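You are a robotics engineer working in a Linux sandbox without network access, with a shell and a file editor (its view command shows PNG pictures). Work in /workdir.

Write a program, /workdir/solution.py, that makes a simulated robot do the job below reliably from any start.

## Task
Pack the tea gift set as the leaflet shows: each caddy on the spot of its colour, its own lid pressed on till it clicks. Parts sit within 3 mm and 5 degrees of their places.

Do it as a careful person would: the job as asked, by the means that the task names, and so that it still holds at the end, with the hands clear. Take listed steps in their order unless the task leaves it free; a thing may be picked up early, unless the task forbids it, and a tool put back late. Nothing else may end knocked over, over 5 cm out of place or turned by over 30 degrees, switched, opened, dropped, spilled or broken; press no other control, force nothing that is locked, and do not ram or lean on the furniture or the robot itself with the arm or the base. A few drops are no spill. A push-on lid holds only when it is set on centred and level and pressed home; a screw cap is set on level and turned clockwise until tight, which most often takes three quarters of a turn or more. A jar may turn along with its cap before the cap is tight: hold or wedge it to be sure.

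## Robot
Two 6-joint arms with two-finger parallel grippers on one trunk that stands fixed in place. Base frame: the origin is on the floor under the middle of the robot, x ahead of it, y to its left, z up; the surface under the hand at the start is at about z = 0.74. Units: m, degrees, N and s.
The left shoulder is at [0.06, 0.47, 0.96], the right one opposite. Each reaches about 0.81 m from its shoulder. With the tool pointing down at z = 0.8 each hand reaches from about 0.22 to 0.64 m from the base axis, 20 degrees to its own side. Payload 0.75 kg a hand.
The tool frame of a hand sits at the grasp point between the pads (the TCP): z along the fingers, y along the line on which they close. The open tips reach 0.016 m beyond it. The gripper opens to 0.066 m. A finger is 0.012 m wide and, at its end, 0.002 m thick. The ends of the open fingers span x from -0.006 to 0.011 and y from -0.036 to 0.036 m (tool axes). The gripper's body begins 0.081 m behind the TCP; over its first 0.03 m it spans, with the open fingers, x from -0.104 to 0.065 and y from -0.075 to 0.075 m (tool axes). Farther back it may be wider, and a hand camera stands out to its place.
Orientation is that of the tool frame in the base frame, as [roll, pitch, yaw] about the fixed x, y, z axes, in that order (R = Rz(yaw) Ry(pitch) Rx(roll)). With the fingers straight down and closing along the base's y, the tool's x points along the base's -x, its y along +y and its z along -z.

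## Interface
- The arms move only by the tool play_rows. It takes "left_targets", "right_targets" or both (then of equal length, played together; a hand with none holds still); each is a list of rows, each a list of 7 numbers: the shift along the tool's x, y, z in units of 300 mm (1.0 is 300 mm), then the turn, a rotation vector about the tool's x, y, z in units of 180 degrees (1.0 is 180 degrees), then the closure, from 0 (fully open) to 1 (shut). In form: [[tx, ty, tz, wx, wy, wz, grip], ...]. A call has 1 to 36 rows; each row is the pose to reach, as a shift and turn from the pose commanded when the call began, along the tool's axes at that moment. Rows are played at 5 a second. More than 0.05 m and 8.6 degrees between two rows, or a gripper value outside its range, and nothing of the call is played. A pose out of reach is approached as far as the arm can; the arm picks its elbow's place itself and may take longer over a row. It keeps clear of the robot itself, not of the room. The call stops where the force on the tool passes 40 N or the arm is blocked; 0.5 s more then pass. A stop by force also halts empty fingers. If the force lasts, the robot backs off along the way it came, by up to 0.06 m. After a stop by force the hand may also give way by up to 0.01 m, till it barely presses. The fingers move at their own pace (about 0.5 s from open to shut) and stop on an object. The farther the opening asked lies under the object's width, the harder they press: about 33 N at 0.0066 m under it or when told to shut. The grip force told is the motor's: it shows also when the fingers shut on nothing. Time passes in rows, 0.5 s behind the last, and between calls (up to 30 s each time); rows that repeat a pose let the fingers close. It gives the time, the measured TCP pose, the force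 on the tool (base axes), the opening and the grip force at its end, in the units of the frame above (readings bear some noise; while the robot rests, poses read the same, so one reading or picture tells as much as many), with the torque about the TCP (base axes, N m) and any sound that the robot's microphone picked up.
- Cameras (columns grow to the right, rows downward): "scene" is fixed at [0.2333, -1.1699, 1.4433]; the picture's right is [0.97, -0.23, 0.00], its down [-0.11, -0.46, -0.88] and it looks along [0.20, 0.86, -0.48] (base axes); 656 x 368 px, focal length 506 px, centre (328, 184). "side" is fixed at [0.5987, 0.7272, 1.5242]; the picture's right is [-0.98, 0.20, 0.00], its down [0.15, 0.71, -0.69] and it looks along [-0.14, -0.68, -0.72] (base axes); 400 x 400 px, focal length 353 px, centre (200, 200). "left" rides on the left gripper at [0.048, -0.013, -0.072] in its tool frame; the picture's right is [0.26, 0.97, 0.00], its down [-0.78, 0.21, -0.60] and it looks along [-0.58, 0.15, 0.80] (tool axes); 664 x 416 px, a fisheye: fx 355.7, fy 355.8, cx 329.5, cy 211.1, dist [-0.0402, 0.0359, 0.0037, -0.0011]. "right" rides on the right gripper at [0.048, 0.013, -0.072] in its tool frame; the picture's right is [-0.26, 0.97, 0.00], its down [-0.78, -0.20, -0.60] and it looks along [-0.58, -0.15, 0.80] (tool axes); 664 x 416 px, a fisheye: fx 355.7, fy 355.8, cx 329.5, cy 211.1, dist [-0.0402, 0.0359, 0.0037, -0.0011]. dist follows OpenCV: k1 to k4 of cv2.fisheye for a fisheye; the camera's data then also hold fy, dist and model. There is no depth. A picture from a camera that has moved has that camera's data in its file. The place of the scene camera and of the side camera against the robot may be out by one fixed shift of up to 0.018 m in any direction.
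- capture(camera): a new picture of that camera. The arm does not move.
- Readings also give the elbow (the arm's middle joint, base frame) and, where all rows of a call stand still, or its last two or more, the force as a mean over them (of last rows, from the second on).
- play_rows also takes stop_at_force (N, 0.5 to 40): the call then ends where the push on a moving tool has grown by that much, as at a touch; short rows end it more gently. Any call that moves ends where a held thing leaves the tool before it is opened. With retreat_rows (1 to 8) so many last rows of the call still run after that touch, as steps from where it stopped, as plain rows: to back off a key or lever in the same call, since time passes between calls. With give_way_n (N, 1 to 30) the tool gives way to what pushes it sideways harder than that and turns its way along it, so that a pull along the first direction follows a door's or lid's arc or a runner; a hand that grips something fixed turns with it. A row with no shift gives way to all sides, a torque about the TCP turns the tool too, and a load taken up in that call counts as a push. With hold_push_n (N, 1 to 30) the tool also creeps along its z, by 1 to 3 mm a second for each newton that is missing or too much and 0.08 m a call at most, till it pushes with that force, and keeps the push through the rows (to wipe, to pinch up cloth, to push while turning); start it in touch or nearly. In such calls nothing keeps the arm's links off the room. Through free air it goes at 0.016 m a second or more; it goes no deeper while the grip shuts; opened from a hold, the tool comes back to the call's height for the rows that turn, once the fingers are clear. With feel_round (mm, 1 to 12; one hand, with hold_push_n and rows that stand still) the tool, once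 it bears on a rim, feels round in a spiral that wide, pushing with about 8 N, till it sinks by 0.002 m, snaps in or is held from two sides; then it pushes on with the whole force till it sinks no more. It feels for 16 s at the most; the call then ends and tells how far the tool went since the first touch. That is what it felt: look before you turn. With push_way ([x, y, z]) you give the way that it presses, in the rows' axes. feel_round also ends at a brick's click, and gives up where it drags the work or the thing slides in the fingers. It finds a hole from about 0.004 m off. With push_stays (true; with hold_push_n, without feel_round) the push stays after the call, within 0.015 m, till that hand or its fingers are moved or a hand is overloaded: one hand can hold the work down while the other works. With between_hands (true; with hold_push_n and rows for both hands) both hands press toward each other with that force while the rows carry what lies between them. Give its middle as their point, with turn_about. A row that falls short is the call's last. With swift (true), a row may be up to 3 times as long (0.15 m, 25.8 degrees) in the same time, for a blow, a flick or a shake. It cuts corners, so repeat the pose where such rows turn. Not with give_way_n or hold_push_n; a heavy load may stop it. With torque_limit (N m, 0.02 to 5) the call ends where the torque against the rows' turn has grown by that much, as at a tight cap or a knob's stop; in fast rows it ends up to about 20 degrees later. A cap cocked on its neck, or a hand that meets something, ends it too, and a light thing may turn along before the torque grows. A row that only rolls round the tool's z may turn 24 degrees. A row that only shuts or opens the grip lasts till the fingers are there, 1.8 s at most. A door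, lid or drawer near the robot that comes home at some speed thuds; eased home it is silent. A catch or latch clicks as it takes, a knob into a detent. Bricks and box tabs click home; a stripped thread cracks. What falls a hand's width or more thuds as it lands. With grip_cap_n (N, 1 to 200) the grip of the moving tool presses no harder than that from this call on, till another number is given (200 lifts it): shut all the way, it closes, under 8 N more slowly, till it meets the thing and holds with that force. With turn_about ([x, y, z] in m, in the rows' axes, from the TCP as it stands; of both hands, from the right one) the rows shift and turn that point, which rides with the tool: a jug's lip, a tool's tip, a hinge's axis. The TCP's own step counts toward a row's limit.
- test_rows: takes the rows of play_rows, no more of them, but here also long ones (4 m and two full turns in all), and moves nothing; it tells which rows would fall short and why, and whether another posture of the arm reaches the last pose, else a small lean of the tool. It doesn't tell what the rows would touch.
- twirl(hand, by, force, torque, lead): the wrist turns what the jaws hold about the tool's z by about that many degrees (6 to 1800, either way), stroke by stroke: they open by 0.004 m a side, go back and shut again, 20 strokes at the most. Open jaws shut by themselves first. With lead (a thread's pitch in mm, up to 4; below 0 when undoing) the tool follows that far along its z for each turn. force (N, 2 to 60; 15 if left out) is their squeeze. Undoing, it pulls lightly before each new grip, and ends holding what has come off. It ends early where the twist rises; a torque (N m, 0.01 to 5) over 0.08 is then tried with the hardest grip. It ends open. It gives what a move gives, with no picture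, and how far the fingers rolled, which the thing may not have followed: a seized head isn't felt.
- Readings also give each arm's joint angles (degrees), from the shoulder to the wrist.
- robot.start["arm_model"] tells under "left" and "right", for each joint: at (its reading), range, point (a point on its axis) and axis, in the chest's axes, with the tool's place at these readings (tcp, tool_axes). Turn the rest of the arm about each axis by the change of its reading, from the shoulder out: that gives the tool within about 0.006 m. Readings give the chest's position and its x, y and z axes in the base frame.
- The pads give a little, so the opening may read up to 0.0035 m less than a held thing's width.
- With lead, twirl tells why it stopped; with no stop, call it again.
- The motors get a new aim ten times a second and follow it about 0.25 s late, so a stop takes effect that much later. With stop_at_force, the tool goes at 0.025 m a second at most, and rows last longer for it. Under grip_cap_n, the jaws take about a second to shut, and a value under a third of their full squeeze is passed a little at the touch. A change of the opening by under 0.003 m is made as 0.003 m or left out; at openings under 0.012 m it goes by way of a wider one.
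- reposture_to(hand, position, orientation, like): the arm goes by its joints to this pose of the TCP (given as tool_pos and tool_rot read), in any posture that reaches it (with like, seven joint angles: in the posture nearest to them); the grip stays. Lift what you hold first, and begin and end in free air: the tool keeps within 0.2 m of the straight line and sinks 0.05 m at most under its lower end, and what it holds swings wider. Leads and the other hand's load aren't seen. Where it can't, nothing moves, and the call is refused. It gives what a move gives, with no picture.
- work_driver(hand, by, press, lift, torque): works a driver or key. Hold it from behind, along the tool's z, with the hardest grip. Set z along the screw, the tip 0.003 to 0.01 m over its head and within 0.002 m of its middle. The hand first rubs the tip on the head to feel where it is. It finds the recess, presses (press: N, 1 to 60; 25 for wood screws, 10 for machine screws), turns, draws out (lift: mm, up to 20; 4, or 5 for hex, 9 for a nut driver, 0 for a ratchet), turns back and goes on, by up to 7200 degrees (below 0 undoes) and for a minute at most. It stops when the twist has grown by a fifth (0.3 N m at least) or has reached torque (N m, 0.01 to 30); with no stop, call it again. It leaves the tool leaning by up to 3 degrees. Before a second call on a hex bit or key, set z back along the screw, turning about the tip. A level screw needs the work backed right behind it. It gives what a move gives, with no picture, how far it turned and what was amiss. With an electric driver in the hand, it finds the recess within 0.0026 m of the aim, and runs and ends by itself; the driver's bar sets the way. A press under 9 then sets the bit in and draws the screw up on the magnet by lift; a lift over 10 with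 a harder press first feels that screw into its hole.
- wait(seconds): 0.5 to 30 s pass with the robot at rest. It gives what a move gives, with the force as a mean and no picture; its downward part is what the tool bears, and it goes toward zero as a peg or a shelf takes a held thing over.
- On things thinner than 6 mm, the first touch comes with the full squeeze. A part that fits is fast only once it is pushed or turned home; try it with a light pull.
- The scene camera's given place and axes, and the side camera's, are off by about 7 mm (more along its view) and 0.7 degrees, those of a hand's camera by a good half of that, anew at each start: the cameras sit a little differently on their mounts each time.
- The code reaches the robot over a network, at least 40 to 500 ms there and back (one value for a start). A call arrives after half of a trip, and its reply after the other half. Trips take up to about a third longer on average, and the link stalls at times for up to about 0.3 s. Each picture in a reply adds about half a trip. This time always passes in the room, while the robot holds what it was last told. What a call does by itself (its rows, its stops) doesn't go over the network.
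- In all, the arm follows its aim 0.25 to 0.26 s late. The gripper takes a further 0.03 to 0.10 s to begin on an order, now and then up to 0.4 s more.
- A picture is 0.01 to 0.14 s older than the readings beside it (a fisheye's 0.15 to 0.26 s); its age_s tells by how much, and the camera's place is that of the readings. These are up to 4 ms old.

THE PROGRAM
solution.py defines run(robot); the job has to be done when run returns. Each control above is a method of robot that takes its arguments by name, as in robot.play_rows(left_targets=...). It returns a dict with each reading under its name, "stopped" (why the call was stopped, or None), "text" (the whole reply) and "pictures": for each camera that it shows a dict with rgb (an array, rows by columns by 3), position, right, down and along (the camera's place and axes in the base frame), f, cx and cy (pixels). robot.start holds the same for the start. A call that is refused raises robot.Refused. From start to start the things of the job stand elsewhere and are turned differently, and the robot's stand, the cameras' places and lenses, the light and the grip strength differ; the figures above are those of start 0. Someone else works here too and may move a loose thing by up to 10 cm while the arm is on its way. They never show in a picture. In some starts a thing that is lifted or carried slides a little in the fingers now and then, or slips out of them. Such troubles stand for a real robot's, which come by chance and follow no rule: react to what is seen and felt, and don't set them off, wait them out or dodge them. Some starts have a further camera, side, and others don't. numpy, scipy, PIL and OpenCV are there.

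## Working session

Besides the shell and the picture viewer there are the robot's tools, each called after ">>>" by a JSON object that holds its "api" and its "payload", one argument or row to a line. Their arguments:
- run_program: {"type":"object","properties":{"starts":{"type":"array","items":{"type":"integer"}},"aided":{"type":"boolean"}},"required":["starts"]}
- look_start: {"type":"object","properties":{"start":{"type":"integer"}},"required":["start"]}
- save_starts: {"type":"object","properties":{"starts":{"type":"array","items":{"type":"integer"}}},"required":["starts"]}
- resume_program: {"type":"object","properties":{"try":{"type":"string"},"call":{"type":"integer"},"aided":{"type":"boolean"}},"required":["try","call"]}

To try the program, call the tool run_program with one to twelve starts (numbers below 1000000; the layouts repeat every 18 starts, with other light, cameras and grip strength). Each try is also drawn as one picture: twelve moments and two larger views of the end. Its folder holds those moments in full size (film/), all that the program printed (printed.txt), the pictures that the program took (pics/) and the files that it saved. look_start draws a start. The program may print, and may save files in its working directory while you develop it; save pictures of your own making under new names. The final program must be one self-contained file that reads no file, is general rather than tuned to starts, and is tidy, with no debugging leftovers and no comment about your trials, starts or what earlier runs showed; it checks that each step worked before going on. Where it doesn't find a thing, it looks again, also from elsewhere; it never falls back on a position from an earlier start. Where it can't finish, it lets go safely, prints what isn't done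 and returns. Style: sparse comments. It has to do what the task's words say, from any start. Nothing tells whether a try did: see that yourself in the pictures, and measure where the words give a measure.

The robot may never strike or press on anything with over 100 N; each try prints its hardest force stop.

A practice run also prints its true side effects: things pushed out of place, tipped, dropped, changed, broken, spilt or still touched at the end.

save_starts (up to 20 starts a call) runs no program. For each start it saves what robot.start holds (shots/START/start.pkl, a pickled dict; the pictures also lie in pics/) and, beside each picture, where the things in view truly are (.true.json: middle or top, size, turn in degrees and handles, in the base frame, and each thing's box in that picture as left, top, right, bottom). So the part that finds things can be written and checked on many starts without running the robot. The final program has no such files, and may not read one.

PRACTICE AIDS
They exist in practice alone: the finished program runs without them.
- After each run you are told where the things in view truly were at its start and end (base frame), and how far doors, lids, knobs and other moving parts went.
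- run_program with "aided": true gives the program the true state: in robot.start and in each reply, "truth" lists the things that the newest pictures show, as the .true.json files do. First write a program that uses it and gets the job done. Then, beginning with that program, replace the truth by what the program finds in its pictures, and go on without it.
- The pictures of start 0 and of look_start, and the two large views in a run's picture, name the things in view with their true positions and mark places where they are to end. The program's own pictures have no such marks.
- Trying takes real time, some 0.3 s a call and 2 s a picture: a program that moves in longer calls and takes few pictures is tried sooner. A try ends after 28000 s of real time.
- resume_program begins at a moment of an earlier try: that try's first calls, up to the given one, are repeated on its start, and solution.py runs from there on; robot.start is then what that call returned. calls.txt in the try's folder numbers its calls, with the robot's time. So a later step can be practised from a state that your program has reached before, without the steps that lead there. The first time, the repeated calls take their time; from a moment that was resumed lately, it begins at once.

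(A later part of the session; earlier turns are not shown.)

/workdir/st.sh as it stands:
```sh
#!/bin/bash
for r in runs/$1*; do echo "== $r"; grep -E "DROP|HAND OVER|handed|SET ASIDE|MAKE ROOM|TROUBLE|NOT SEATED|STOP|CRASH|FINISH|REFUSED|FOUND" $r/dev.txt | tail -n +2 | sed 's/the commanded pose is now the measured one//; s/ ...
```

```bash
cd /workdir && cp -r src bak/src_h && wc -l src/*.py && ./st.sh 026 130 60 | head -300
```

```text
   103 src/a_geom.py
   155 src/b_shape.py
   253 src/c_vision.py
   129 src/d_models.py
   268 src/e_arm.py
   192 src/f_world.py
   184 src/g_search.py
   325 src/h_plan.py
   218 src/i_skills.py
   168 src/j_job.py
   337 src/k_hands.py
   182 src/old_vision.py
    28 src/p0_palette.py
  2542 total
== runs/026_start1026
[85 233s] DROP flipped 115.98586042366459
[87 236s] TROUBLE dev drop
[100 276s] FOUND [('orange l', 333, 260, 0)] missing [] 3s
[102 285s] TROUBLE the orange lid needs another grip
[116 330s] HAND OVER orange lid
[133 370s]  handed over
[147 401s] FINISH MB 613 unfilled [] failures 2 lag [[[-0.1, -0.1, -0.2, 0.0, -0.2, -0.1], [-0.0, 0.1, -0.1, 0.0, 0.0, 0.0]], [[-0
== runs/026_start1028
[81 210s] DROP flipped 121.88829956301687
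[83 212s] TROUBLE dev drop
[93 250s] FOUND [('green li', 600, 349, 0)] missing [] 0s
[95 254s] TROUBLE the green lid needs another grip
[109 292s] HAND OVER green lid
[131 335s]  handed over
[189 418s] FINISH MB 616 unfilled [] failures 2 lag [[[-0.0, -0.1, -0.1, 0.1, -0.1, -0.2], [-0.0, 0.1, 0.0, 0.1, 0.0, 0.1]], [[-0.
== runs/026_start1031
[99 260s] DROP flipped 123.65119626605497
[101 263s] TROUBLE dev drop
[114 302s] FOUND [('black li', 440, 406, 0)] missing [] 1s
[116 307s] TROUBLE the black lid needs another grip
[130 348s] HAND OVER black lid
[148 389s]  handed over
[164 426s] FINISH MB 616 unfilled [] failures 2 lag [[[0.0, -0.2, -0.1, 0.0, -0.1, -0.0], [0.0, -0.1, -0.0, 0.1, 0.0, 0.0]], [[0.1
== runs/026_start1044
[49 144s] TROUBLE something has moved
[55 159s] FOUND [('cup', 578, 166, 0)] missing [] 1s
[66 207s] DROP flipped 132.23900147595668
[68 209s] TROUBLE dev drop
[74 224s] FOUND [('cup', 489, 185, 88)] missing [] 1s
[120 310s] FINISH MB 613 unfilled [] failures 2 lag [[[-0.0, -0.1, -0.0, -0.1, -0.1, -0.0], [0.1, 0.1, 0.0, -0.0, -0.0, 0.0]], [[-
== runs/026_start1046
[51 144s] TROUBLE something has moved
[55 155s] FOUND [('cup', 557, 232, 0)] missing [] 0s
[65 200s] DROP flipped 111.99090676341973
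[67 203s] TROUBLE dev drop
[74 222s] FOUND [('cup', 370, -170, 87)] missing [] 1s
[118 308s] FINISH MB 614 unfilled [] failures 2 lag [[[-0.0, -0.1, 0.1, -0.0, -0.0, 0.0], [0.0, -0.0, 0.2, 0.1, 0.1, 0.1]], [[0.1,
== runs/026_start954
[55 150s] DROP cover row 18 of 29 at [526. -41. 997.]
[55 150s] TROUBLE the right arm was stopped on its way
[62 163s] FOUND [] missing ['cover'] 5s
[79 207s] FOUND [] missing ['cover'] 12s
[96 258s] FOUND [] missing ['cover'] 14s
[113 309s] FOUND [] missing ['cover'] 12s
[130 358s] FOUND [] missing ['cover'] 11s
[130 358s] TROUBLE the cover is not to be seen
[136 381s] FOUND [] missing ['cover'] 5s
[153 424s] FOUND [] missing ['cover'] 11s
[170 474s] FOUND [('cover', 540, -88, 180)] missing [] 14s
[170 474s] MAKE ROOM cover
[187 516s] TROUBLE there is no way to pack the cover
[194 534s] FOUND [] missing ['cover'] 5s
[211 576s] FOUND [] missing ['cover'] 15s
[247 680s] FOUND [] missing ['cover'] 18s
[266 739s] FOUND [('cover', 539, -88, 180)] missing [] 18s
[266 739s] MAKE ROOM cover
[266 739s] TROUBLE there is no way to pack the cover
[272 769s] FOUND [] missing ['cover'] 4s
[289 809s] FOUND [] missing ['cover'] 12s
[306 859s] FOUND [] missing ['cover'] 16s
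[323 912s] FOUND [] missing ['cover'] 11s
[340 955s] FOUND [('cover', 539, -88, 180)] missing [] 11s
[340 955s] MAKE ROOM cover
[340 955s] TROUBLE there is no way to pack the cover
[346 977s] FOUND [] missing ['cover'] 5s
[361 1016s] FOUND [('cover', 617, -48, 128)] missing [] 11s
[361 1016s] MAKE ROOM cover
[377 1049s] TROUBLE there is no way to pack the cover
[384 1068s] FOUND [] missing ['cover'] 5s
[401 1110s] FOUND [] missing ['cover'] 11s
[437 1209s] FOUND [] missing ['cover'] 13s
[454 1261s] FOUND [] missing ['cover'] 14s
[454 1261s] TROUBLE the cover is not to be seen
[460 1287s] FOUND [] missing ['cover'] 5s
[477 1331s] FOUND [] missing ['cover'] 14s
[494 1384s] FOUND [] missing ['cover'] 12s
[528 1480s] FOUND [] missing ['cover'] 11s
[528 1480s] TROUBLE the cover is not to be seen
[528 1480s] FINISH MB 683 unfilled ['cover'] failures 8 lag [[[0.0, -0.1, -0.1, -0.1, 0.0, -0.1], [0.1, 0.1, -0.1, 0.1, 0.2, 0.0]]
== runs/026_start961
[55 139s] DROP cover row 7 of 36 at [ 558. -515. 1025.]
[55 139s] TROUBLE the right arm was stopped on its way
[62 152s] FOUND [('cover', 566, -533, 0)] missing [] 1s
[92 206s] FINISH MB 618 unfilled [] failures 1 lag [[[0.0, -0.1, 0.0, 0.0, -0.1, 0.0], [0.1, 0.0, 0.0, 0.0, 0.0, 0.1]], [[0.1, -0.
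== runs/026_start972
[126 316s] MAKE ROOM short divider
[126 316s] TROUBLE there is no way to pack the short divider
[138 352s] FOUND [('short di', 477, -398, 132)] missing [] 3s
[138 352s] MAKE ROOM short divider
[138 352s] TROUBLE there is no way to pack the short divider
[148 391s] FOUND [('short di', 456, -439, 109)] missing [] 3s
[148 391s] MAKE ROOM short divider
[148 391s] TROUBLE there is no way to pack the short divider
[160 436s] FOUND [] missing ['short divider'] 2s
[177 473s] FOUND [('short di', 333, -18, 0)] missing [] 13s
[182 504s] TROUBLE something has moved
[194 543s] FOUND [('short di', 333, -19, 0)] missing [] 5s
[198 562s] TROUBLE something has moved
[208 597s] FOUND [('short di', 333, -18, 0)] missing [] 4s
[212 616s] TROUBLE something has moved
[222 652s] FOUND [('short di', 333, -18, 0)] missing [] 4s
[226 670s] TROUBLE something has moved
[238 709s] FOUND [('short di', 333, -18, 0)] missing [] 5s
[242 730s] TROUBLE something has moved
[242 730s] FINISH MB 622 unfilled ['short divider', 'green caddy', 'blue caddy', 'orange caddy', 'black caddy'] failures 8 lag [[[
== runs/026_start995
[169 396s] DROP cup row 17 of 23 at [514.  22. 848.]
[169 396s] TROUBLE the left arm was stopped on its way
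[184 437s] FOUND [('cup', 510, 12, 0)] missing [] 0s
[194 454s] STOP row 5 (left hand): the held thing left the tool; 
[194 454s] TROUBLE the lift was stopped
[209 493s] FOUND [('cup', 509, 13, 0)] missing [] 1s
[253 566s] DROP cup row 5 of 14 at [518.  95. 883.]
[253 566s] TROUBLE the left arm was stopped on its way
[266 599s] FOUND [('cup', 600, 152, 0)] missing [] 1s
[322 696s] FINISH MB 617 unfilled [] failures 3 lag [[[-0.0, -0.1, -0.1, -0.1, -0.2, -0.0], [0.0, 0.1, -0.1, 0.1, 0.1, 0.1]], [[0.
```

```bash
cd /workdir && cat src/a_geom.py src/p0_palette.py src/b_shape.py src/c_vision.py
```

```text
"""Packs the tea gift set: dividers, caddies, lids, cups, cover."""
import collections
import contextlib
import copy
import itertools
import math

import cv2
import numpy as np
from scipy.spatial.transform import Rotation

MM = 0.001
DEG = math.pi / 180
TABLE_Z = 0.740
MAT_Z = 0.749
UP = np.array([0.0, 0.0, 1.0])


# ---------------------------------------------------------------- geometry

def rot(vector):
    return cv2.Rodrigues(np.array(vector, float))[0]


def rot_x(degrees):
    return rot([degrees * DEG, 0, 0])


def rot_y(degrees):
    return rot([0, degrees * DEG, 0])


def rot_z(degrees):
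    return rot([0, 0, degrees * DEG])


def rotvec(R):
    return Rotation.from_matrix(R).as_rotvec()


def pose(position=(0, 0, 0), R=None):
    T = np.eye(4)
    T[:3, 3] = position
    if R is not None:
        T[:3, :3] = R
    return T


def inv(T):
    return pose(-T[:3, :3].T @ T[:3, 3], T[:3, :3].T)


def apply(T, points):
    return np.asarray(points, float) @ T[:3, :3].T + T[:3, 3]


def shifted(T, shift):
    return pose(T[:3, 3] + shift, T[:3, :3])


def nudged(T, step):
    """T after a shift and a turn about its own origin, both in the parent's axes."""
    return pose(T[:3, 3] + step[:3], rot(step[3:]) @ T[:3, :3])


def gap(A, B):
    """The step that nudges B onto A."""
    return np.concatenate([A[:3, 3] - B[:3, 3], rotvec(A[:3, :3] @ B[:3, :3].T)])


def unit(v):
    v = np.asarray(v, float)
    return v / np.maximum(np.linalg.norm(v, axis=-1, keepdims=True), 1e-12)


def norm(v):
    return float(np.linalg.norm(v))


def angle(a, b):
    return math.acos(np.clip(unit(a) @ unit(b), -1, 1)) / DEG


def heading(v):
    return math.atan2(v[1], v[0]) / DEG


def swing(a, b):
    """The smallest rotation that takes direction a to direction b."""
    axis = np.cross(a, b)
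    if norm(axis) < 1e-9:
        axis = np.cross(a, [0.6, 0.8, 0.1])
    return rot(unit(axis) * angle(a, b) * DEG)


def spread(x, y, z, roll, pitch, yaw):
    """A pose covariance from deviations in millimetres and degrees."""
    return np.diag(np.square([x * MM, y * MM, z * MM, roll * DEG, pitch * DEG, yaw * DEG]))


def carrying(lever):
    """Turns a small step of a body into that of a point which it carries at the lever's end."""
    return np.block([[np.eye(3), np.cross(np.eye(3), lever).T], [np.zeros((3, 3)), np.eye(3)]])


# Usual colour of each surface, and how far its three tones may stray.
PALETTE = {
    "any": (90, 90, 90, 9.0, 9.0, 9.0),
    "hidden": (30, 30, 30, 9.0, 9.0, 9.0),
    "finger": (28, 27, 25, 0.35, 0.08, 0.11),
    "mat": (101, 104, 102, 0.28, 0.06, 0.07),
    "table": (127, 95, 58, 0.30, 0.08, 0.16),
    "holder": (79, 65, 47, 0.38, 0.08, 0.10),
    "cream": (170, 158, 133, 0.32, 0.06, 0.08),
    "gold": (114, 86, 37, 0.35, 0.08, 0.17),
    "red": (77, 28, 27, 0.45, 0.23, 0.14),
    "green": (35, 72, 46, 0.30, 0.19, 0.11),
    "blue": (33, 56, 98, 0.30, 0.16, 0.21),
    "orange": (152, 78, 34, 0.28, 0.10, 0.23),
    "black": (29, 28, 29, 0.35, 0.07, 0.09),
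    "label": (125, 118, 100, 0.30, 0.09, 0.11),
    "tin": (90, 86, 79, 0.38, 0.10, 0.16),
    "lining": (45, 45, 42, 0.50, 0.10, 0.14),
    "tea": (34, 39, 24, 0.35, 0.08, 0.14),
    "china": (124, 126, 122, 0.30, 0.05, 0.08),
    "rim": (166, 168, 169, 0.25, 0.05, 0.07),
    "bowl": (80, 83, 80, 0.32, 0.05, 0.07),
    "stripe": (64, 74, 96, 0.35, 0.11, 0.19),
}
COLOURS = ("green", "blue", "orange", "black")
MIXTURES = {"spot": COLOURS, "mouth": ("lining", "tea"), **{colour + " side": (colour, "label") for colour in COLOURS}}

# ---------------------------------------------------------------- solid models

DIRECTIONS = np.array([rot_z(137.5 * k) @ [math.sqrt(1 - z * z), 0, z]
                       for k, z in enumerate(np.linspace(-0.99, 0.99, 100), 1)])


class Shape:
    """A union of convex prisms and upright cone sections, given in millimetres."""

    def __init__(self):
        self.prisms, self.cones, self.lines, self.circles = [], [], [], []

    def prism(self, near, far, material, cap=None, edges=True):
        """A solid between two matching polygons; cap is the far face's material."""
        near, far = np.array(near, float) * MM, np.array(far, float) * MM
        inside = np.vstack([near, far]).mean(0)
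        count = len(near)
        faces = [near, far] + [np.array([near[i - 1], near[i], far[i], far[i - 1]]) for i in range(count)]
        planes = []
        for k, face in enumerate(faces):
            normal = unit(np.cross(face, np.roll(face, -1, 0)).sum(0))
            normal *= np.sign(normal @ (face.mean(0) - inside))
            planes.append([*normal, normal @ face.mean(0), MATERIAL[cap if k == 1 and cap else material]])
        self.prisms.append((np.array(planes), np.vstack([near, far])))
        if edges:
            for i in range(count):
                self.lines += [(near[i - 1], near[i]), (far[i - 1], far[i]), (near[i], far[i])]
        return self

    def box(self, xs, ys, zs, material, top=None, edges=True):
        outline = [(xs[0], ys[0]), (xs[1], ys[0]), (xs[1], ys[1]), (xs[0], ys[1])]
        return self.prism([(*p, zs[0]) for p in outline], [(*p, zs[1]) for p in outline], material, top, edges)

    def cone(self, zs, radii, material, top=None, bottom=None, at=(0, 0), rims=(0, 1)):
        self.cones.append([*np.multiply([*at, *zs, *radii], MM),
                           *(MATERIAL[m or material] for m in (material, top, bottom))])
        self.circles += [np.multiply([*at, zs[k], radii[k]], MM) for k in rims]
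        return self

    def done(self, step):
        width = max([len(p) for p, _ in self.prisms], default=0)
        self.planes = np.array([np.resize(p, (width, 5)) for p, _ in self.prisms])
        self.cones = np.array(self.cones).reshape(-1, 9)
        self.step = step * MM
        points, tangents = [np.zeros((0, 3))], [np.zeros((0, 3))]
        for a, b in self.lines:
            count = int(norm(b - a) / self.step + 0.3)
            points.append(a + np.outer((np.arange(count) + 0.5) / max(count, 1), b - a))
            tangents.append(np.tile(unit(b - a), (count, 1)))
        for x, y, z, radius in self.circles:
            turn = np.linspace(0, 2 * np.pi, 48, endpoint=False)
            points.append(np.column_stack([x + radius * np.cos(turn), y + radius * np.sin(turn), z + 0 * turn]))
            tangents.append(np.column_stack([-np.sin(turn), np.cos(turn), 0 * turn]))
        self.points, self.tangents = np.vstack(points), np.vstack(tangents)
        corners = [c for _, c in self.prisms]
        for x, y, z0, z1, r0, r1, *_ in self.cones:
            corners.append([[x - max(r0, r1), y - max(r0, r1), z0], [x + max(r0, r1), y + max(r0, r1), z1]])
        corners = np.vstack(corners)
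        self.low, self.high = corners.min(0), corners.max(0)
        self.middle, self.radius = (self.low + self.high) / 2, norm(self.high - self.low) / 2
        self.looks = {}
        return self

    def distance(self, points):
        """A lower bound of each point's distance from the solid."""
        nearest = np.full(len(points), np.inf)
        if len(self.planes):
            nearest = (self.planes[..., :3] @ points.T - self.planes[..., 3:4]).max(1).min(0)
        if len(self.cones):
            x, y, z0, z1, r0, r1 = self.cones.T[:6, :, None]
            px, py, pz = points.T
            radial = np.hypot(px - x, py - y) - r0 - (r1 - r0) * np.clip((pz - z0) / (z1 - z0), 0, 1)
            nearest = np.minimum(nearest, np.maximum(radial, np.maximum(z0 - pz, pz - z1)).min(0))
        return nearest

    def skin(self, step):
        """Points along all of the solid's edges."""
        turn = np.linspace(0, 2 * np.pi, 20, endpoint=False)
        points = [np.column_stack([x + r * np.cos(turn), y + r * np.sin(turn), z + 0 * turn])
                  for x, y, z0, z1, r0, r1, *_ in self.cones for z, r in ((z0, r0), (z1, r1))]
        for _, corners in self.prisms:
            near, far = np.split(corners, 2)
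            for a, b in zip([*near, *far, *near], [*np.roll(near, 1, 0), *np.roll(far, 1, 0), *far]):
                points.append(np.linspace(a, b, math.ceil(norm(b - a) / step) + 1))
        points = np.vstack(points)
        return points[np.unique(np.round(points / min(step / 2, 2 * MM)), axis=0, return_index=True)[1]]

    def look(self, k):
        """Surface points seen from direction k, small areas favoured; their materials; how much of the solid shows."""
        if k not in self.looks:
            grid = np.stack(np.meshgrid(*[np.linspace(-1, 1, 70)] * 2, [0]), -1).reshape(-1, 3)
            eye = self.middle + 0.35 * DIRECTIONS[k]
            rays = unit(self.middle + self.radius * grid @ swing(UP, DIRECTIONS[k]).T - eye)
            depth, material = self.cast(eye, rays)
            hit = np.flatnonzero(np.isfinite(depth) & (material > MATERIAL["hidden"]))
            hit = hit[np.argsort(material[hit], kind="stable")]
            area = len(hit) / len(grid) * (2 * self.radius) ** 2 / np.sort(self.high - self.low)[1:].prod()
            share = np.cumsum(np.bincount(material[hit])[material[hit]] ** -0.5)
            hit = hit[np.searchsorted(share, (np.arange(48) + 0.5) / 48 * share[-1])]
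            self.looks[k] = eye + depth[hit, None] * rays[hit], material[hit], area
        return self.looks[k]

    def outline(self, eye):
        """Edge samples with tangents, including the cones' silhouettes as seen from eye."""
        points, tangents = [self.points], [self.tangents]
        for x, y, z0, z1, r0, r1, *_ in self.cones:
            count = int((z1 - z0) / self.step + 0.5)
            reach = math.hypot(eye[0] - x, eye[1] - y)
            radius = r0 + (r1 - r0) * (eye[2] - z0) / (z1 - z0)
            if count == 0 or reach <= abs(radius):
                continue
            for sign in (-1, 1):
                turn = math.atan2(eye[1] - y, eye[0] - x) + sign * math.acos(radius / reach)
                a, b = (np.array([x + r * math.cos(turn), y + r * math.sin(turn), z]) for r, z in ((r0, z0), (r1, z1)))
                points.append(a + np.outer((np.arange(count) + 0.5) / count, b - a))
                tangents.append(np.tile(unit(b - a), (count, 1)))
        return np.vstack(points), np.vstack(tangents)

    def cast(self, eye, rays):
        """Distance to the first hit along each ray, and the material there."""
        depth, material = np.full(len(rays), np.inf), np.zeros(len(rays), int)
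        rays = np.where(np.abs(rays) < 1e-9, 1e-9, rays)
        a, b = (self.low - eye) / rays, (self.high - eye) / rays
        near = np.flatnonzero(np.maximum(np.minimum(a, b).max(1), 0) <= np.maximum(a, b).min(1))
        if len(near) == 0:
            return depth, material
        rays, hits, kinds = rays[near], [], []
        with np.errstate(divide="ignore", invalid="ignore"):
            if len(self.planes):
                slope = np.einsum("mkj,nj->kmn", self.planes[..., :3], rays, optimize=True)
                reach = (self.planes[..., 3] - self.planes[..., :3] @ eye).T[..., None] / slope
                enter = np.where(slope < 0, reach, -np.inf)
                first, leave = enter.max(0), np.where(slope > 0, reach, np.inf).min(0)
                hits.append(np.where((first <= leave) & (first > 0), first, np.inf))
                kinds.append(np.take_along_axis(self.planes[..., 4], enter.argmax(0), 1))
            if len(self.cones):
                x, y, z0, z1, r0, r1, side, top, bottom = self.cones.T[..., None]
                ex, ey, slope = eye[0] - x, eye[1] - y, (r1 - r0) / (z1 - z0)
                radius = r0 + slope * (eye[2] - z0)
                dx, dy, dz = rays.T
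                qa = dx * dx + dy * dy - (slope * dz) ** 2
                qb = ex * dx + ey * dy - radius * slope * dz
                t = (-qb - np.sqrt(qb * qb - qa * (ex * ex + ey * ey - radius * radius))) / qa
                z = eye[2] + t * dz
                hits.append(np.where((t > 0) & (z >= z0) & (z <= z1), t, np.inf))
                kinds.append(side + 0 * dz)
                for level, radius, kind in ((z1, r1, top), (z0, r0, bottom)):
                    t = (level - eye[2]) / dz
                    hits.append(np.where((t > 0) & (np.hypot(ex + t * dx, ey + t * dy) <= radius), t, np.inf))
                    kinds.append(kind + 0 * dz)
        hits, kinds = np.vstack(hits), np.vstack(kinds)
        first, each = hits.argmin(0), np.arange(len(near))
        depth[near], material[near] = hits[first, each], kinds[first, each]
        return depth, material

# ---------------------------------------------------------------- pictures and model fitting

def tones(rgb):
    """Log brightness and two log colour ratios."""
    v = np.log(np.maximum(rgb, 0) + 10.0)
    return np.stack([v.mean(-1), v[..., 0] - v[..., 1], v[..., 2] - (v[..., 0] + v[..., 1]) / 2], -1)


DARK = 36
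MATERIAL = {name: k for k, name in enumerate([*PALETTE, *MIXTURES])}
SHADES = np.array([np.resize([MATERIAL[n] for n in MIXTURES.get(name, [name])], 4) for name in MATERIAL])
USUAL = np.array([p[:3] for p in PALETTE.values()], float)
TONE = tones(USUAL)
TONE_WIDTH = np.array([p[3:] for p in PALETTE.values()], float)


def misfit(tone, material, shaded=False):
    off = (tone[..., None, :] - TONE[SHADES[material]]) / TONE_WIDTH[SHADES[material]]
    if shaded:
        off[..., 0] = np.maximum(off[..., 0], -1.5)
    return np.square(off).sum(-1).min(-1)


class Frame:
    """A pose within a parent frame, perhaps with a solid shape."""

    def __init__(self, T, parent=None, shape=None):
        self.T, self.parent, self.shape = T, parent, shape

    @property
    def world(self):
        return self.T if self.parent is None else self.parent.world @ self.T

    def within(self, other):
        return self is other or (self.parent is not None and self.parent.within(other))


class View:
    """One fisheye picture, the frame of the camera that took it, and the fingers in front of it."""

    def __init__(self, picture, frame, fingers, gain):
        self.frame, self.fingers = frame, fingers
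        self.focal = np.array([picture["f"], picture.get("fy", picture["f"])])
        self.centre = np.array([picture["cx"], picture["cy"]]) - 0.5
        self.dist = np.asarray(picture.get("dist", np.zeros(4)), float)
        light = cv2.GaussianBlur(np.square(picture["rgb"], dtype=np.float32), (0, 0), 0.6)
        self.image = np.uint16(128 * np.sqrt(light))
        self.size, self.gain = np.array(light.shape[1::-1]), gain

    def moved(self, hand):
        """The same camera and fingers with the hand at another pose."""
        view, hand = copy.copy(self), Frame(hand)
        view.frame = Frame(self.frame.T, hand)
        view.fingers = [Frame(finger.T, hand, finger.shape) for finger in self.fingers]
        return view

    def grid(self, step):
        return np.stack(np.meshgrid(*(np.arange(step / 2 - 0.5, n, step) for n in self.size)), -1)

    def weigh(self, scene=()):
        """Rates each pixel for each material against the bare ground and against what the scene would show there."""
        tone = np.float32(tones(cv2.resize(self.image, self.size // 2, interpolation=cv2.INTER_AREA) * self.gain / 128))
        off = [np.square((tone - np.float32(usual)) / np.float32(width)).sum(-1) for usual, width in zip(TONE, TONE_WIDTH)]
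        likeness = [np.exp(np.minimum.reduce([off[k] for k in shades]) / -12) for shades in SHADES]
        known = np.maximum(likeness[MATERIAL["mat"]], likeness[MATERIAL["table"]]).clip(0.2)
        depth, material = self.render(scene)
        for k in np.unique(material[material > MATERIAL["hidden"]]):
            known = np.maximum(known, likeness[int(k)] * cv2.dilate(np.uint8(material == k), np.ones((5, 5))))
        self.evidence = np.int8([100 * cv2.dilate(layer - known, np.ones((2, 2))) for layer in likeness])
        self.depth = cv2.erode(depth, np.ones((3, 3))) * ((material != MATERIAL["any"]) | (depth > 1))

    def render(self, scene):
        """Coarse pictures of the scene's depth and materials."""
        grid = self.grid(6)
        layers = self.cast(self.rays(grid.reshape(-1, 2)), scene)[:2]
        return [cv2.resize(np.float32(layer).reshape(grid.shape[:2]).clip(0, 99), self.size // 2,
                           interpolation=cv2.INTER_NEAREST_EXACT) for layer in layers]

    def mask(self, body):
        """Leaves what a body covers out of searches."""
        self.depth[self.render([body])[0] < 1] = 0

    def shows(self, body):
        centre = apply(body.world, body.shape.middle)
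        off = math.asin(min(1.0, body.shape.radius / norm(centre - self.eye))) / DEG
        return off > 60 or angle(centre - self.eye, self.frame.world[:3, 2]) < 62 + off

    def _bent(self, theta):
        return theta * np.polyval([*self.dist[::-1], 1], theta * theta)

    def project(self, points):
        T = self.frame.world
        local = (points - T[:3, 3]) @ T[:3, :3]
        off = np.maximum(np.hypot(local[..., 0], local[..., 1]), 1e-9)
        theta = np.minimum(np.arctan2(off, local[..., 2]), 1.4)
        return local[..., :2] * (self._bent(theta) / off)[..., None] * self.focal + self.centre

    def rays(self, pixels):
        flat = (pixels - self.centre) / self.focal
        bent = np.maximum(np.hypot(flat[..., 0], flat[..., 1]), 1e-9)
        table = np.linspace(0, 1.4, 400)
        theta = np.interp(bent, self._bent(table), table)
        local = np.concatenate([flat * (np.sin(theta) / bent)[..., None], np.cos(theta)[..., None]], -1)
        return local @ self.frame.world[:3, :3].T

    @property
    def eye(self):
        return self.frame.world[:3, 3]

    def inside(self, pixels, margin=2):
        return np.all((pixels >= margin) & (pixels <= self.size - 1 - margin), -1)

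    def sample(self, pixels):
        flat = pixels.reshape(-1, 2).astype(np.float32)
        padded = np.vstack([flat, np.zeros((512 - len(flat) % 512, 2), np.float32)]).reshape(-1, 512, 2)
        values = cv2.remap(self.image, padded, None, cv2.INTER_LINEAR, borderMode=cv2.BORDER_REPLICATE)
        return values.reshape(-1, 3)[:len(flat)].reshape(*pixels.shape[:-1], 3) * self.gain / 128

    def cast(self, rays, scene):
        """Depth, material and index of the body that each ray meets first."""
        depth = np.full(len(rays), np.inf)
        material, owner = np.zeros(len(rays), int), np.full(len(rays), -1)
        for k, body in enumerate([*scene, *self.fingers]):
            T = body.world
            d, m = body.shape.cast((self.eye - T[:3, 3]) @ T[:3, :3], rays @ T[:3, :3])
            nearer = d < depth
            depth[nearer], material[nearer], owner[nearer] = d[nearer], m[nearer], k
        return depth, material, owner


class Edges:
    """The colour edges of one body that a view should show, and where they were found."""

    def __init__(self, view, body, scene, reach):
        self.view, self.body, self.reach = view, body, reach
        T = body.world
        points, tangents = body.shape.outline(apply(inv(T), view.eye))
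        world = apply(T, points)
        pixels = view.project(world)
        keep = np.flatnonzero(view.inside(pixels, 5))
        distance = np.linalg.norm(world[keep] - view.eye, axis=1)
        keep = keep[view.cast(unit(world[keep] - view.eye), scene)[0] > distance - 1.5 * MM]
        along = view.project(world[keep] + MM * tangents[keep] @ T[:3, :3].T) - pixels[keep]
        normals = unit(along)[:, ::-1] * [1, -1]
        probes = pixels[keep, None] + np.array([-2.6, -0.7, 0.7, 2.6])[:, None] * normals[:, None]
        sides, owners = (a.reshape(-1, 4) for a in view.cast(view.rays(probes.reshape(-1, 2)), scene)[1:])
        own = owners == [*scene, *view.fingers].index(body)
        clean = (sides[:, 0] == sides[:, 1]) & (sides[:, 2] == sides[:, 3]) & (sides[:, 1] != sides[:, 2])
        clean &= ((sides != MATERIAL["hidden"]) & (own | (sides != MATERIAL["finger"]))).all(1)
        clean &= own.any(1) & (np.linalg.norm(along, axis=1) > 0.15)
        cells = np.column_stack([np.round(pixels[keep] / 4), sides[:, 1:3].min(1), sides[:, 1:3].max(1)])[clean]
        chosen = np.flatnonzero(clean)[np.unique(cells, axis=0, return_index=True)[1]]
        self.points, self.pixels = points[keep][chosen], pixels[keep][chosen]
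        self.normals, self.sides, self.own = normals[chosen], sides[chosen, 1:3], own[chosen, 1:3]
        self._search(int(reach))

    def _search(self, reach):
        steps = np.arange(-reach - 3, reach + 4, dtype=float)
        line = self.pixels[:, None] + steps[:, None] * self.normals[:, None]
        across = self.normals[:, None, ::-1] * [1.3, -1.3]
        rgb = sum(self.view.sample(line + k * across) for k in (-1, 0, 1)) / 3
        tone = tones(rgb)
        before, after = (tone[:, :-6] + tone[:, 1:-5]) / 2, (tone[:, 6:] + tone[:, 5:-1]) / 2
        first, second = self.sides[:, :1], self.sides[:, 1:]
        fits, crossed = (misfit(before, first), misfit(after, second)), (misfit(before, second), misfit(after, first))
        # What lies behind a body may be in deep shade, so long as it differs from the body.
        cost = sum(np.where(self.own[:, k, None] | (crossed[k] < fits[1 - k] + 6), fits[k],
                            misfit(side, self.sides[:, k, None], True)) for k, side in enumerate((before, after)))
        swapped = sum(crossed)
        slope = np.linalg.norm(np.square(rgb[:, 2:]) - np.square(rgb[:, :-2]), axis=2)
        low, mid, high = slope[:, 1:-3], slope[:, 2:-2], slope[:, 3:-1]
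        contrast = np.linalg.norm((after - before) * [1, 1.5, 1.5], axis=2)
        good = (mid >= low) & (mid > high) & (mid > 350) & (contrast > 0.1) & (cost < 22) & (cost < swapped + 1)
        good &= self.view.inside(line[:, 3:-3], 3)
        score = cost - 8 * np.minimum(contrast, 0.6) + 4 * np.square(steps[3:-3] / reach)
        best = np.where(good, score, np.inf).argmin(1) if len(good) else np.zeros(0, int)
        each = np.arange(len(best))
        low, mid, high = low[each, best], mid[each, best], high[each, best]
        self.offsets = steps[3:-3][best] + 0.5 * (high - low) / np.maximum(2 * mid - low - high, 1e-6)
        self.found = good[each, best]
        self.expected = int(np.sum(self.found | (rgb[:, reach:reach + 7].mean(2).max(1) > DARK)))

    def residuals(self):
        """Pixel residuals, their gradients by the world points, and those points."""
        world = apply(self.body.world, self.points[self.found])
        moved = self.view.project(world + np.vstack([np.zeros(3), 1e-5 * np.eye(3)])[:, None])
        along = ((moved - self.pixels[self.found]) * self.normals[self.found]).sum(2)
        return along[0] - self.offsets[self.found], (along[1:] - along[0]).T / 1e-5, world

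    def matched(self, within=1.5):
        return int((np.abs(self.residuals()[0]) < within).sum())


def fit(views, scene, reaches, free, cov):
    """Moves the free frames, within their joint covariance, till the bodies' edges match the views.

    reaches tells for each body how many pixels off its edges may be at first.
    Returns the edges and the frames' new covariance.
    """
    start, prior = [frame.T for frame in free], np.linalg.inv(cov)
    passes = 2 + max(0, math.ceil(math.log(max(reaches.values(), default=3) / 5, 1.8)))
    edges, info = [], prior
    for level in range(passes):
        edges = [Edges(view, body, scene, max(3, reach / 1.8 ** level))
                 for view in views for body, reach in reaches.items()]
        for share in np.geomspace(1 / 2, 1 / 6, 4):
            info = prior.copy()
            pull = prior @ np.concatenate([gap(T, frame.T) for T, frame in zip(start, free)])
            for edge in (e for e in edges if e.found.any()):
                residual, gradient, world = edge.residuals()
                J = np.zeros((len(residual), len(pull)))
                for k, frame in enumerate(free):
                    sign = edge.body.within(frame) - edge.view.frame.within(frame)
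                    if sign:
                        R = np.eye(3) if frame.parent is None else frame.parent.world[:3, :3]
                        lever = np.cross(world - frame.world[:3, 3], gradient)
                        J[:, 6 * k:6 * k + 6] = sign * np.hstack([gradient @ R, lever @ R])
                width = max(0.6, share * edge.reach)
                weight = 1 / np.square(1 + np.square(residual / (2 * width))) / (0.5 + len(residual) / 60)
                info += (J.T * weight) @ J
                pull -= J.T @ (weight * residual)
            for frame, step in zip(free, np.linalg.solve(info, pull).reshape(-1, 6)):
                frame.T = nudged(frame.T, step)
    return edges, np.linalg.inv(info)


def hollowness(view, points, scene):
    """Above zero where the brightness at the points varies more than it does on a flat face."""
    pixels, distance = view.project(points), np.linalg.norm(points - view.eye, axis=1)
    clear = view.inside(pixels) & (view.cast(unit(points - view.eye), scene)[0] > distance - 2 * MM)
    brightness = np.log(view.sample(pixels).mean(1) + 3)[clear]
    return clear.mean() * min(np.ptp(np.percentile(brightness, (10, 90))) - 0.36, 0.3) if clear.any() else 0.0


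def agreement(views, shape, poses, skip=1):
    """How well the views' colours bear out the shape at each pose, from -1 to 1."""
    R, total, count = poses[:, :3, :3], np.zeros(len(poses)), np.zeros(len(poses))
    middles = R @ shape.middle + poses[:, :3, 3]
    for view in views:
        distance = np.linalg.norm(view.eye - middles, axis=1)
        seen = np.flatnonzero(view.inside(view.project(middles), -20) & (distance < 0.55))
        nearest = (np.einsum("nij,ni->nj", R[seen], view.eye - middles[seen]) @ DIRECTIONS.T).argmax(1)
        for k in np.unique(nearest):
            group, (points, material, area) = seen[nearest == k], shape.look(k)
            points = points[::skip] @ R[group].transpose(0, 2, 1) + poses[group, None, :3, 3]
            pixels = view.project(points)
            x, y = np.moveaxis(np.clip(pixels / 2 + 0.25, 0, view.size // 2 - 1).astype(int), -1, 0)
            clear = view.inside(pixels) & (np.linalg.norm(points - view.eye, axis=2) < view.depth[y, x] + 0.015)
            weight = clear * skip * np.minimum(0.33 / distance[group, None], 1) ** 2
            total[group] += area * (view.evidence[material[::skip], y, x] * weight).sum(1)
            count[group] += weight.sum(1)
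    return total / 100 / (count + 16)
```

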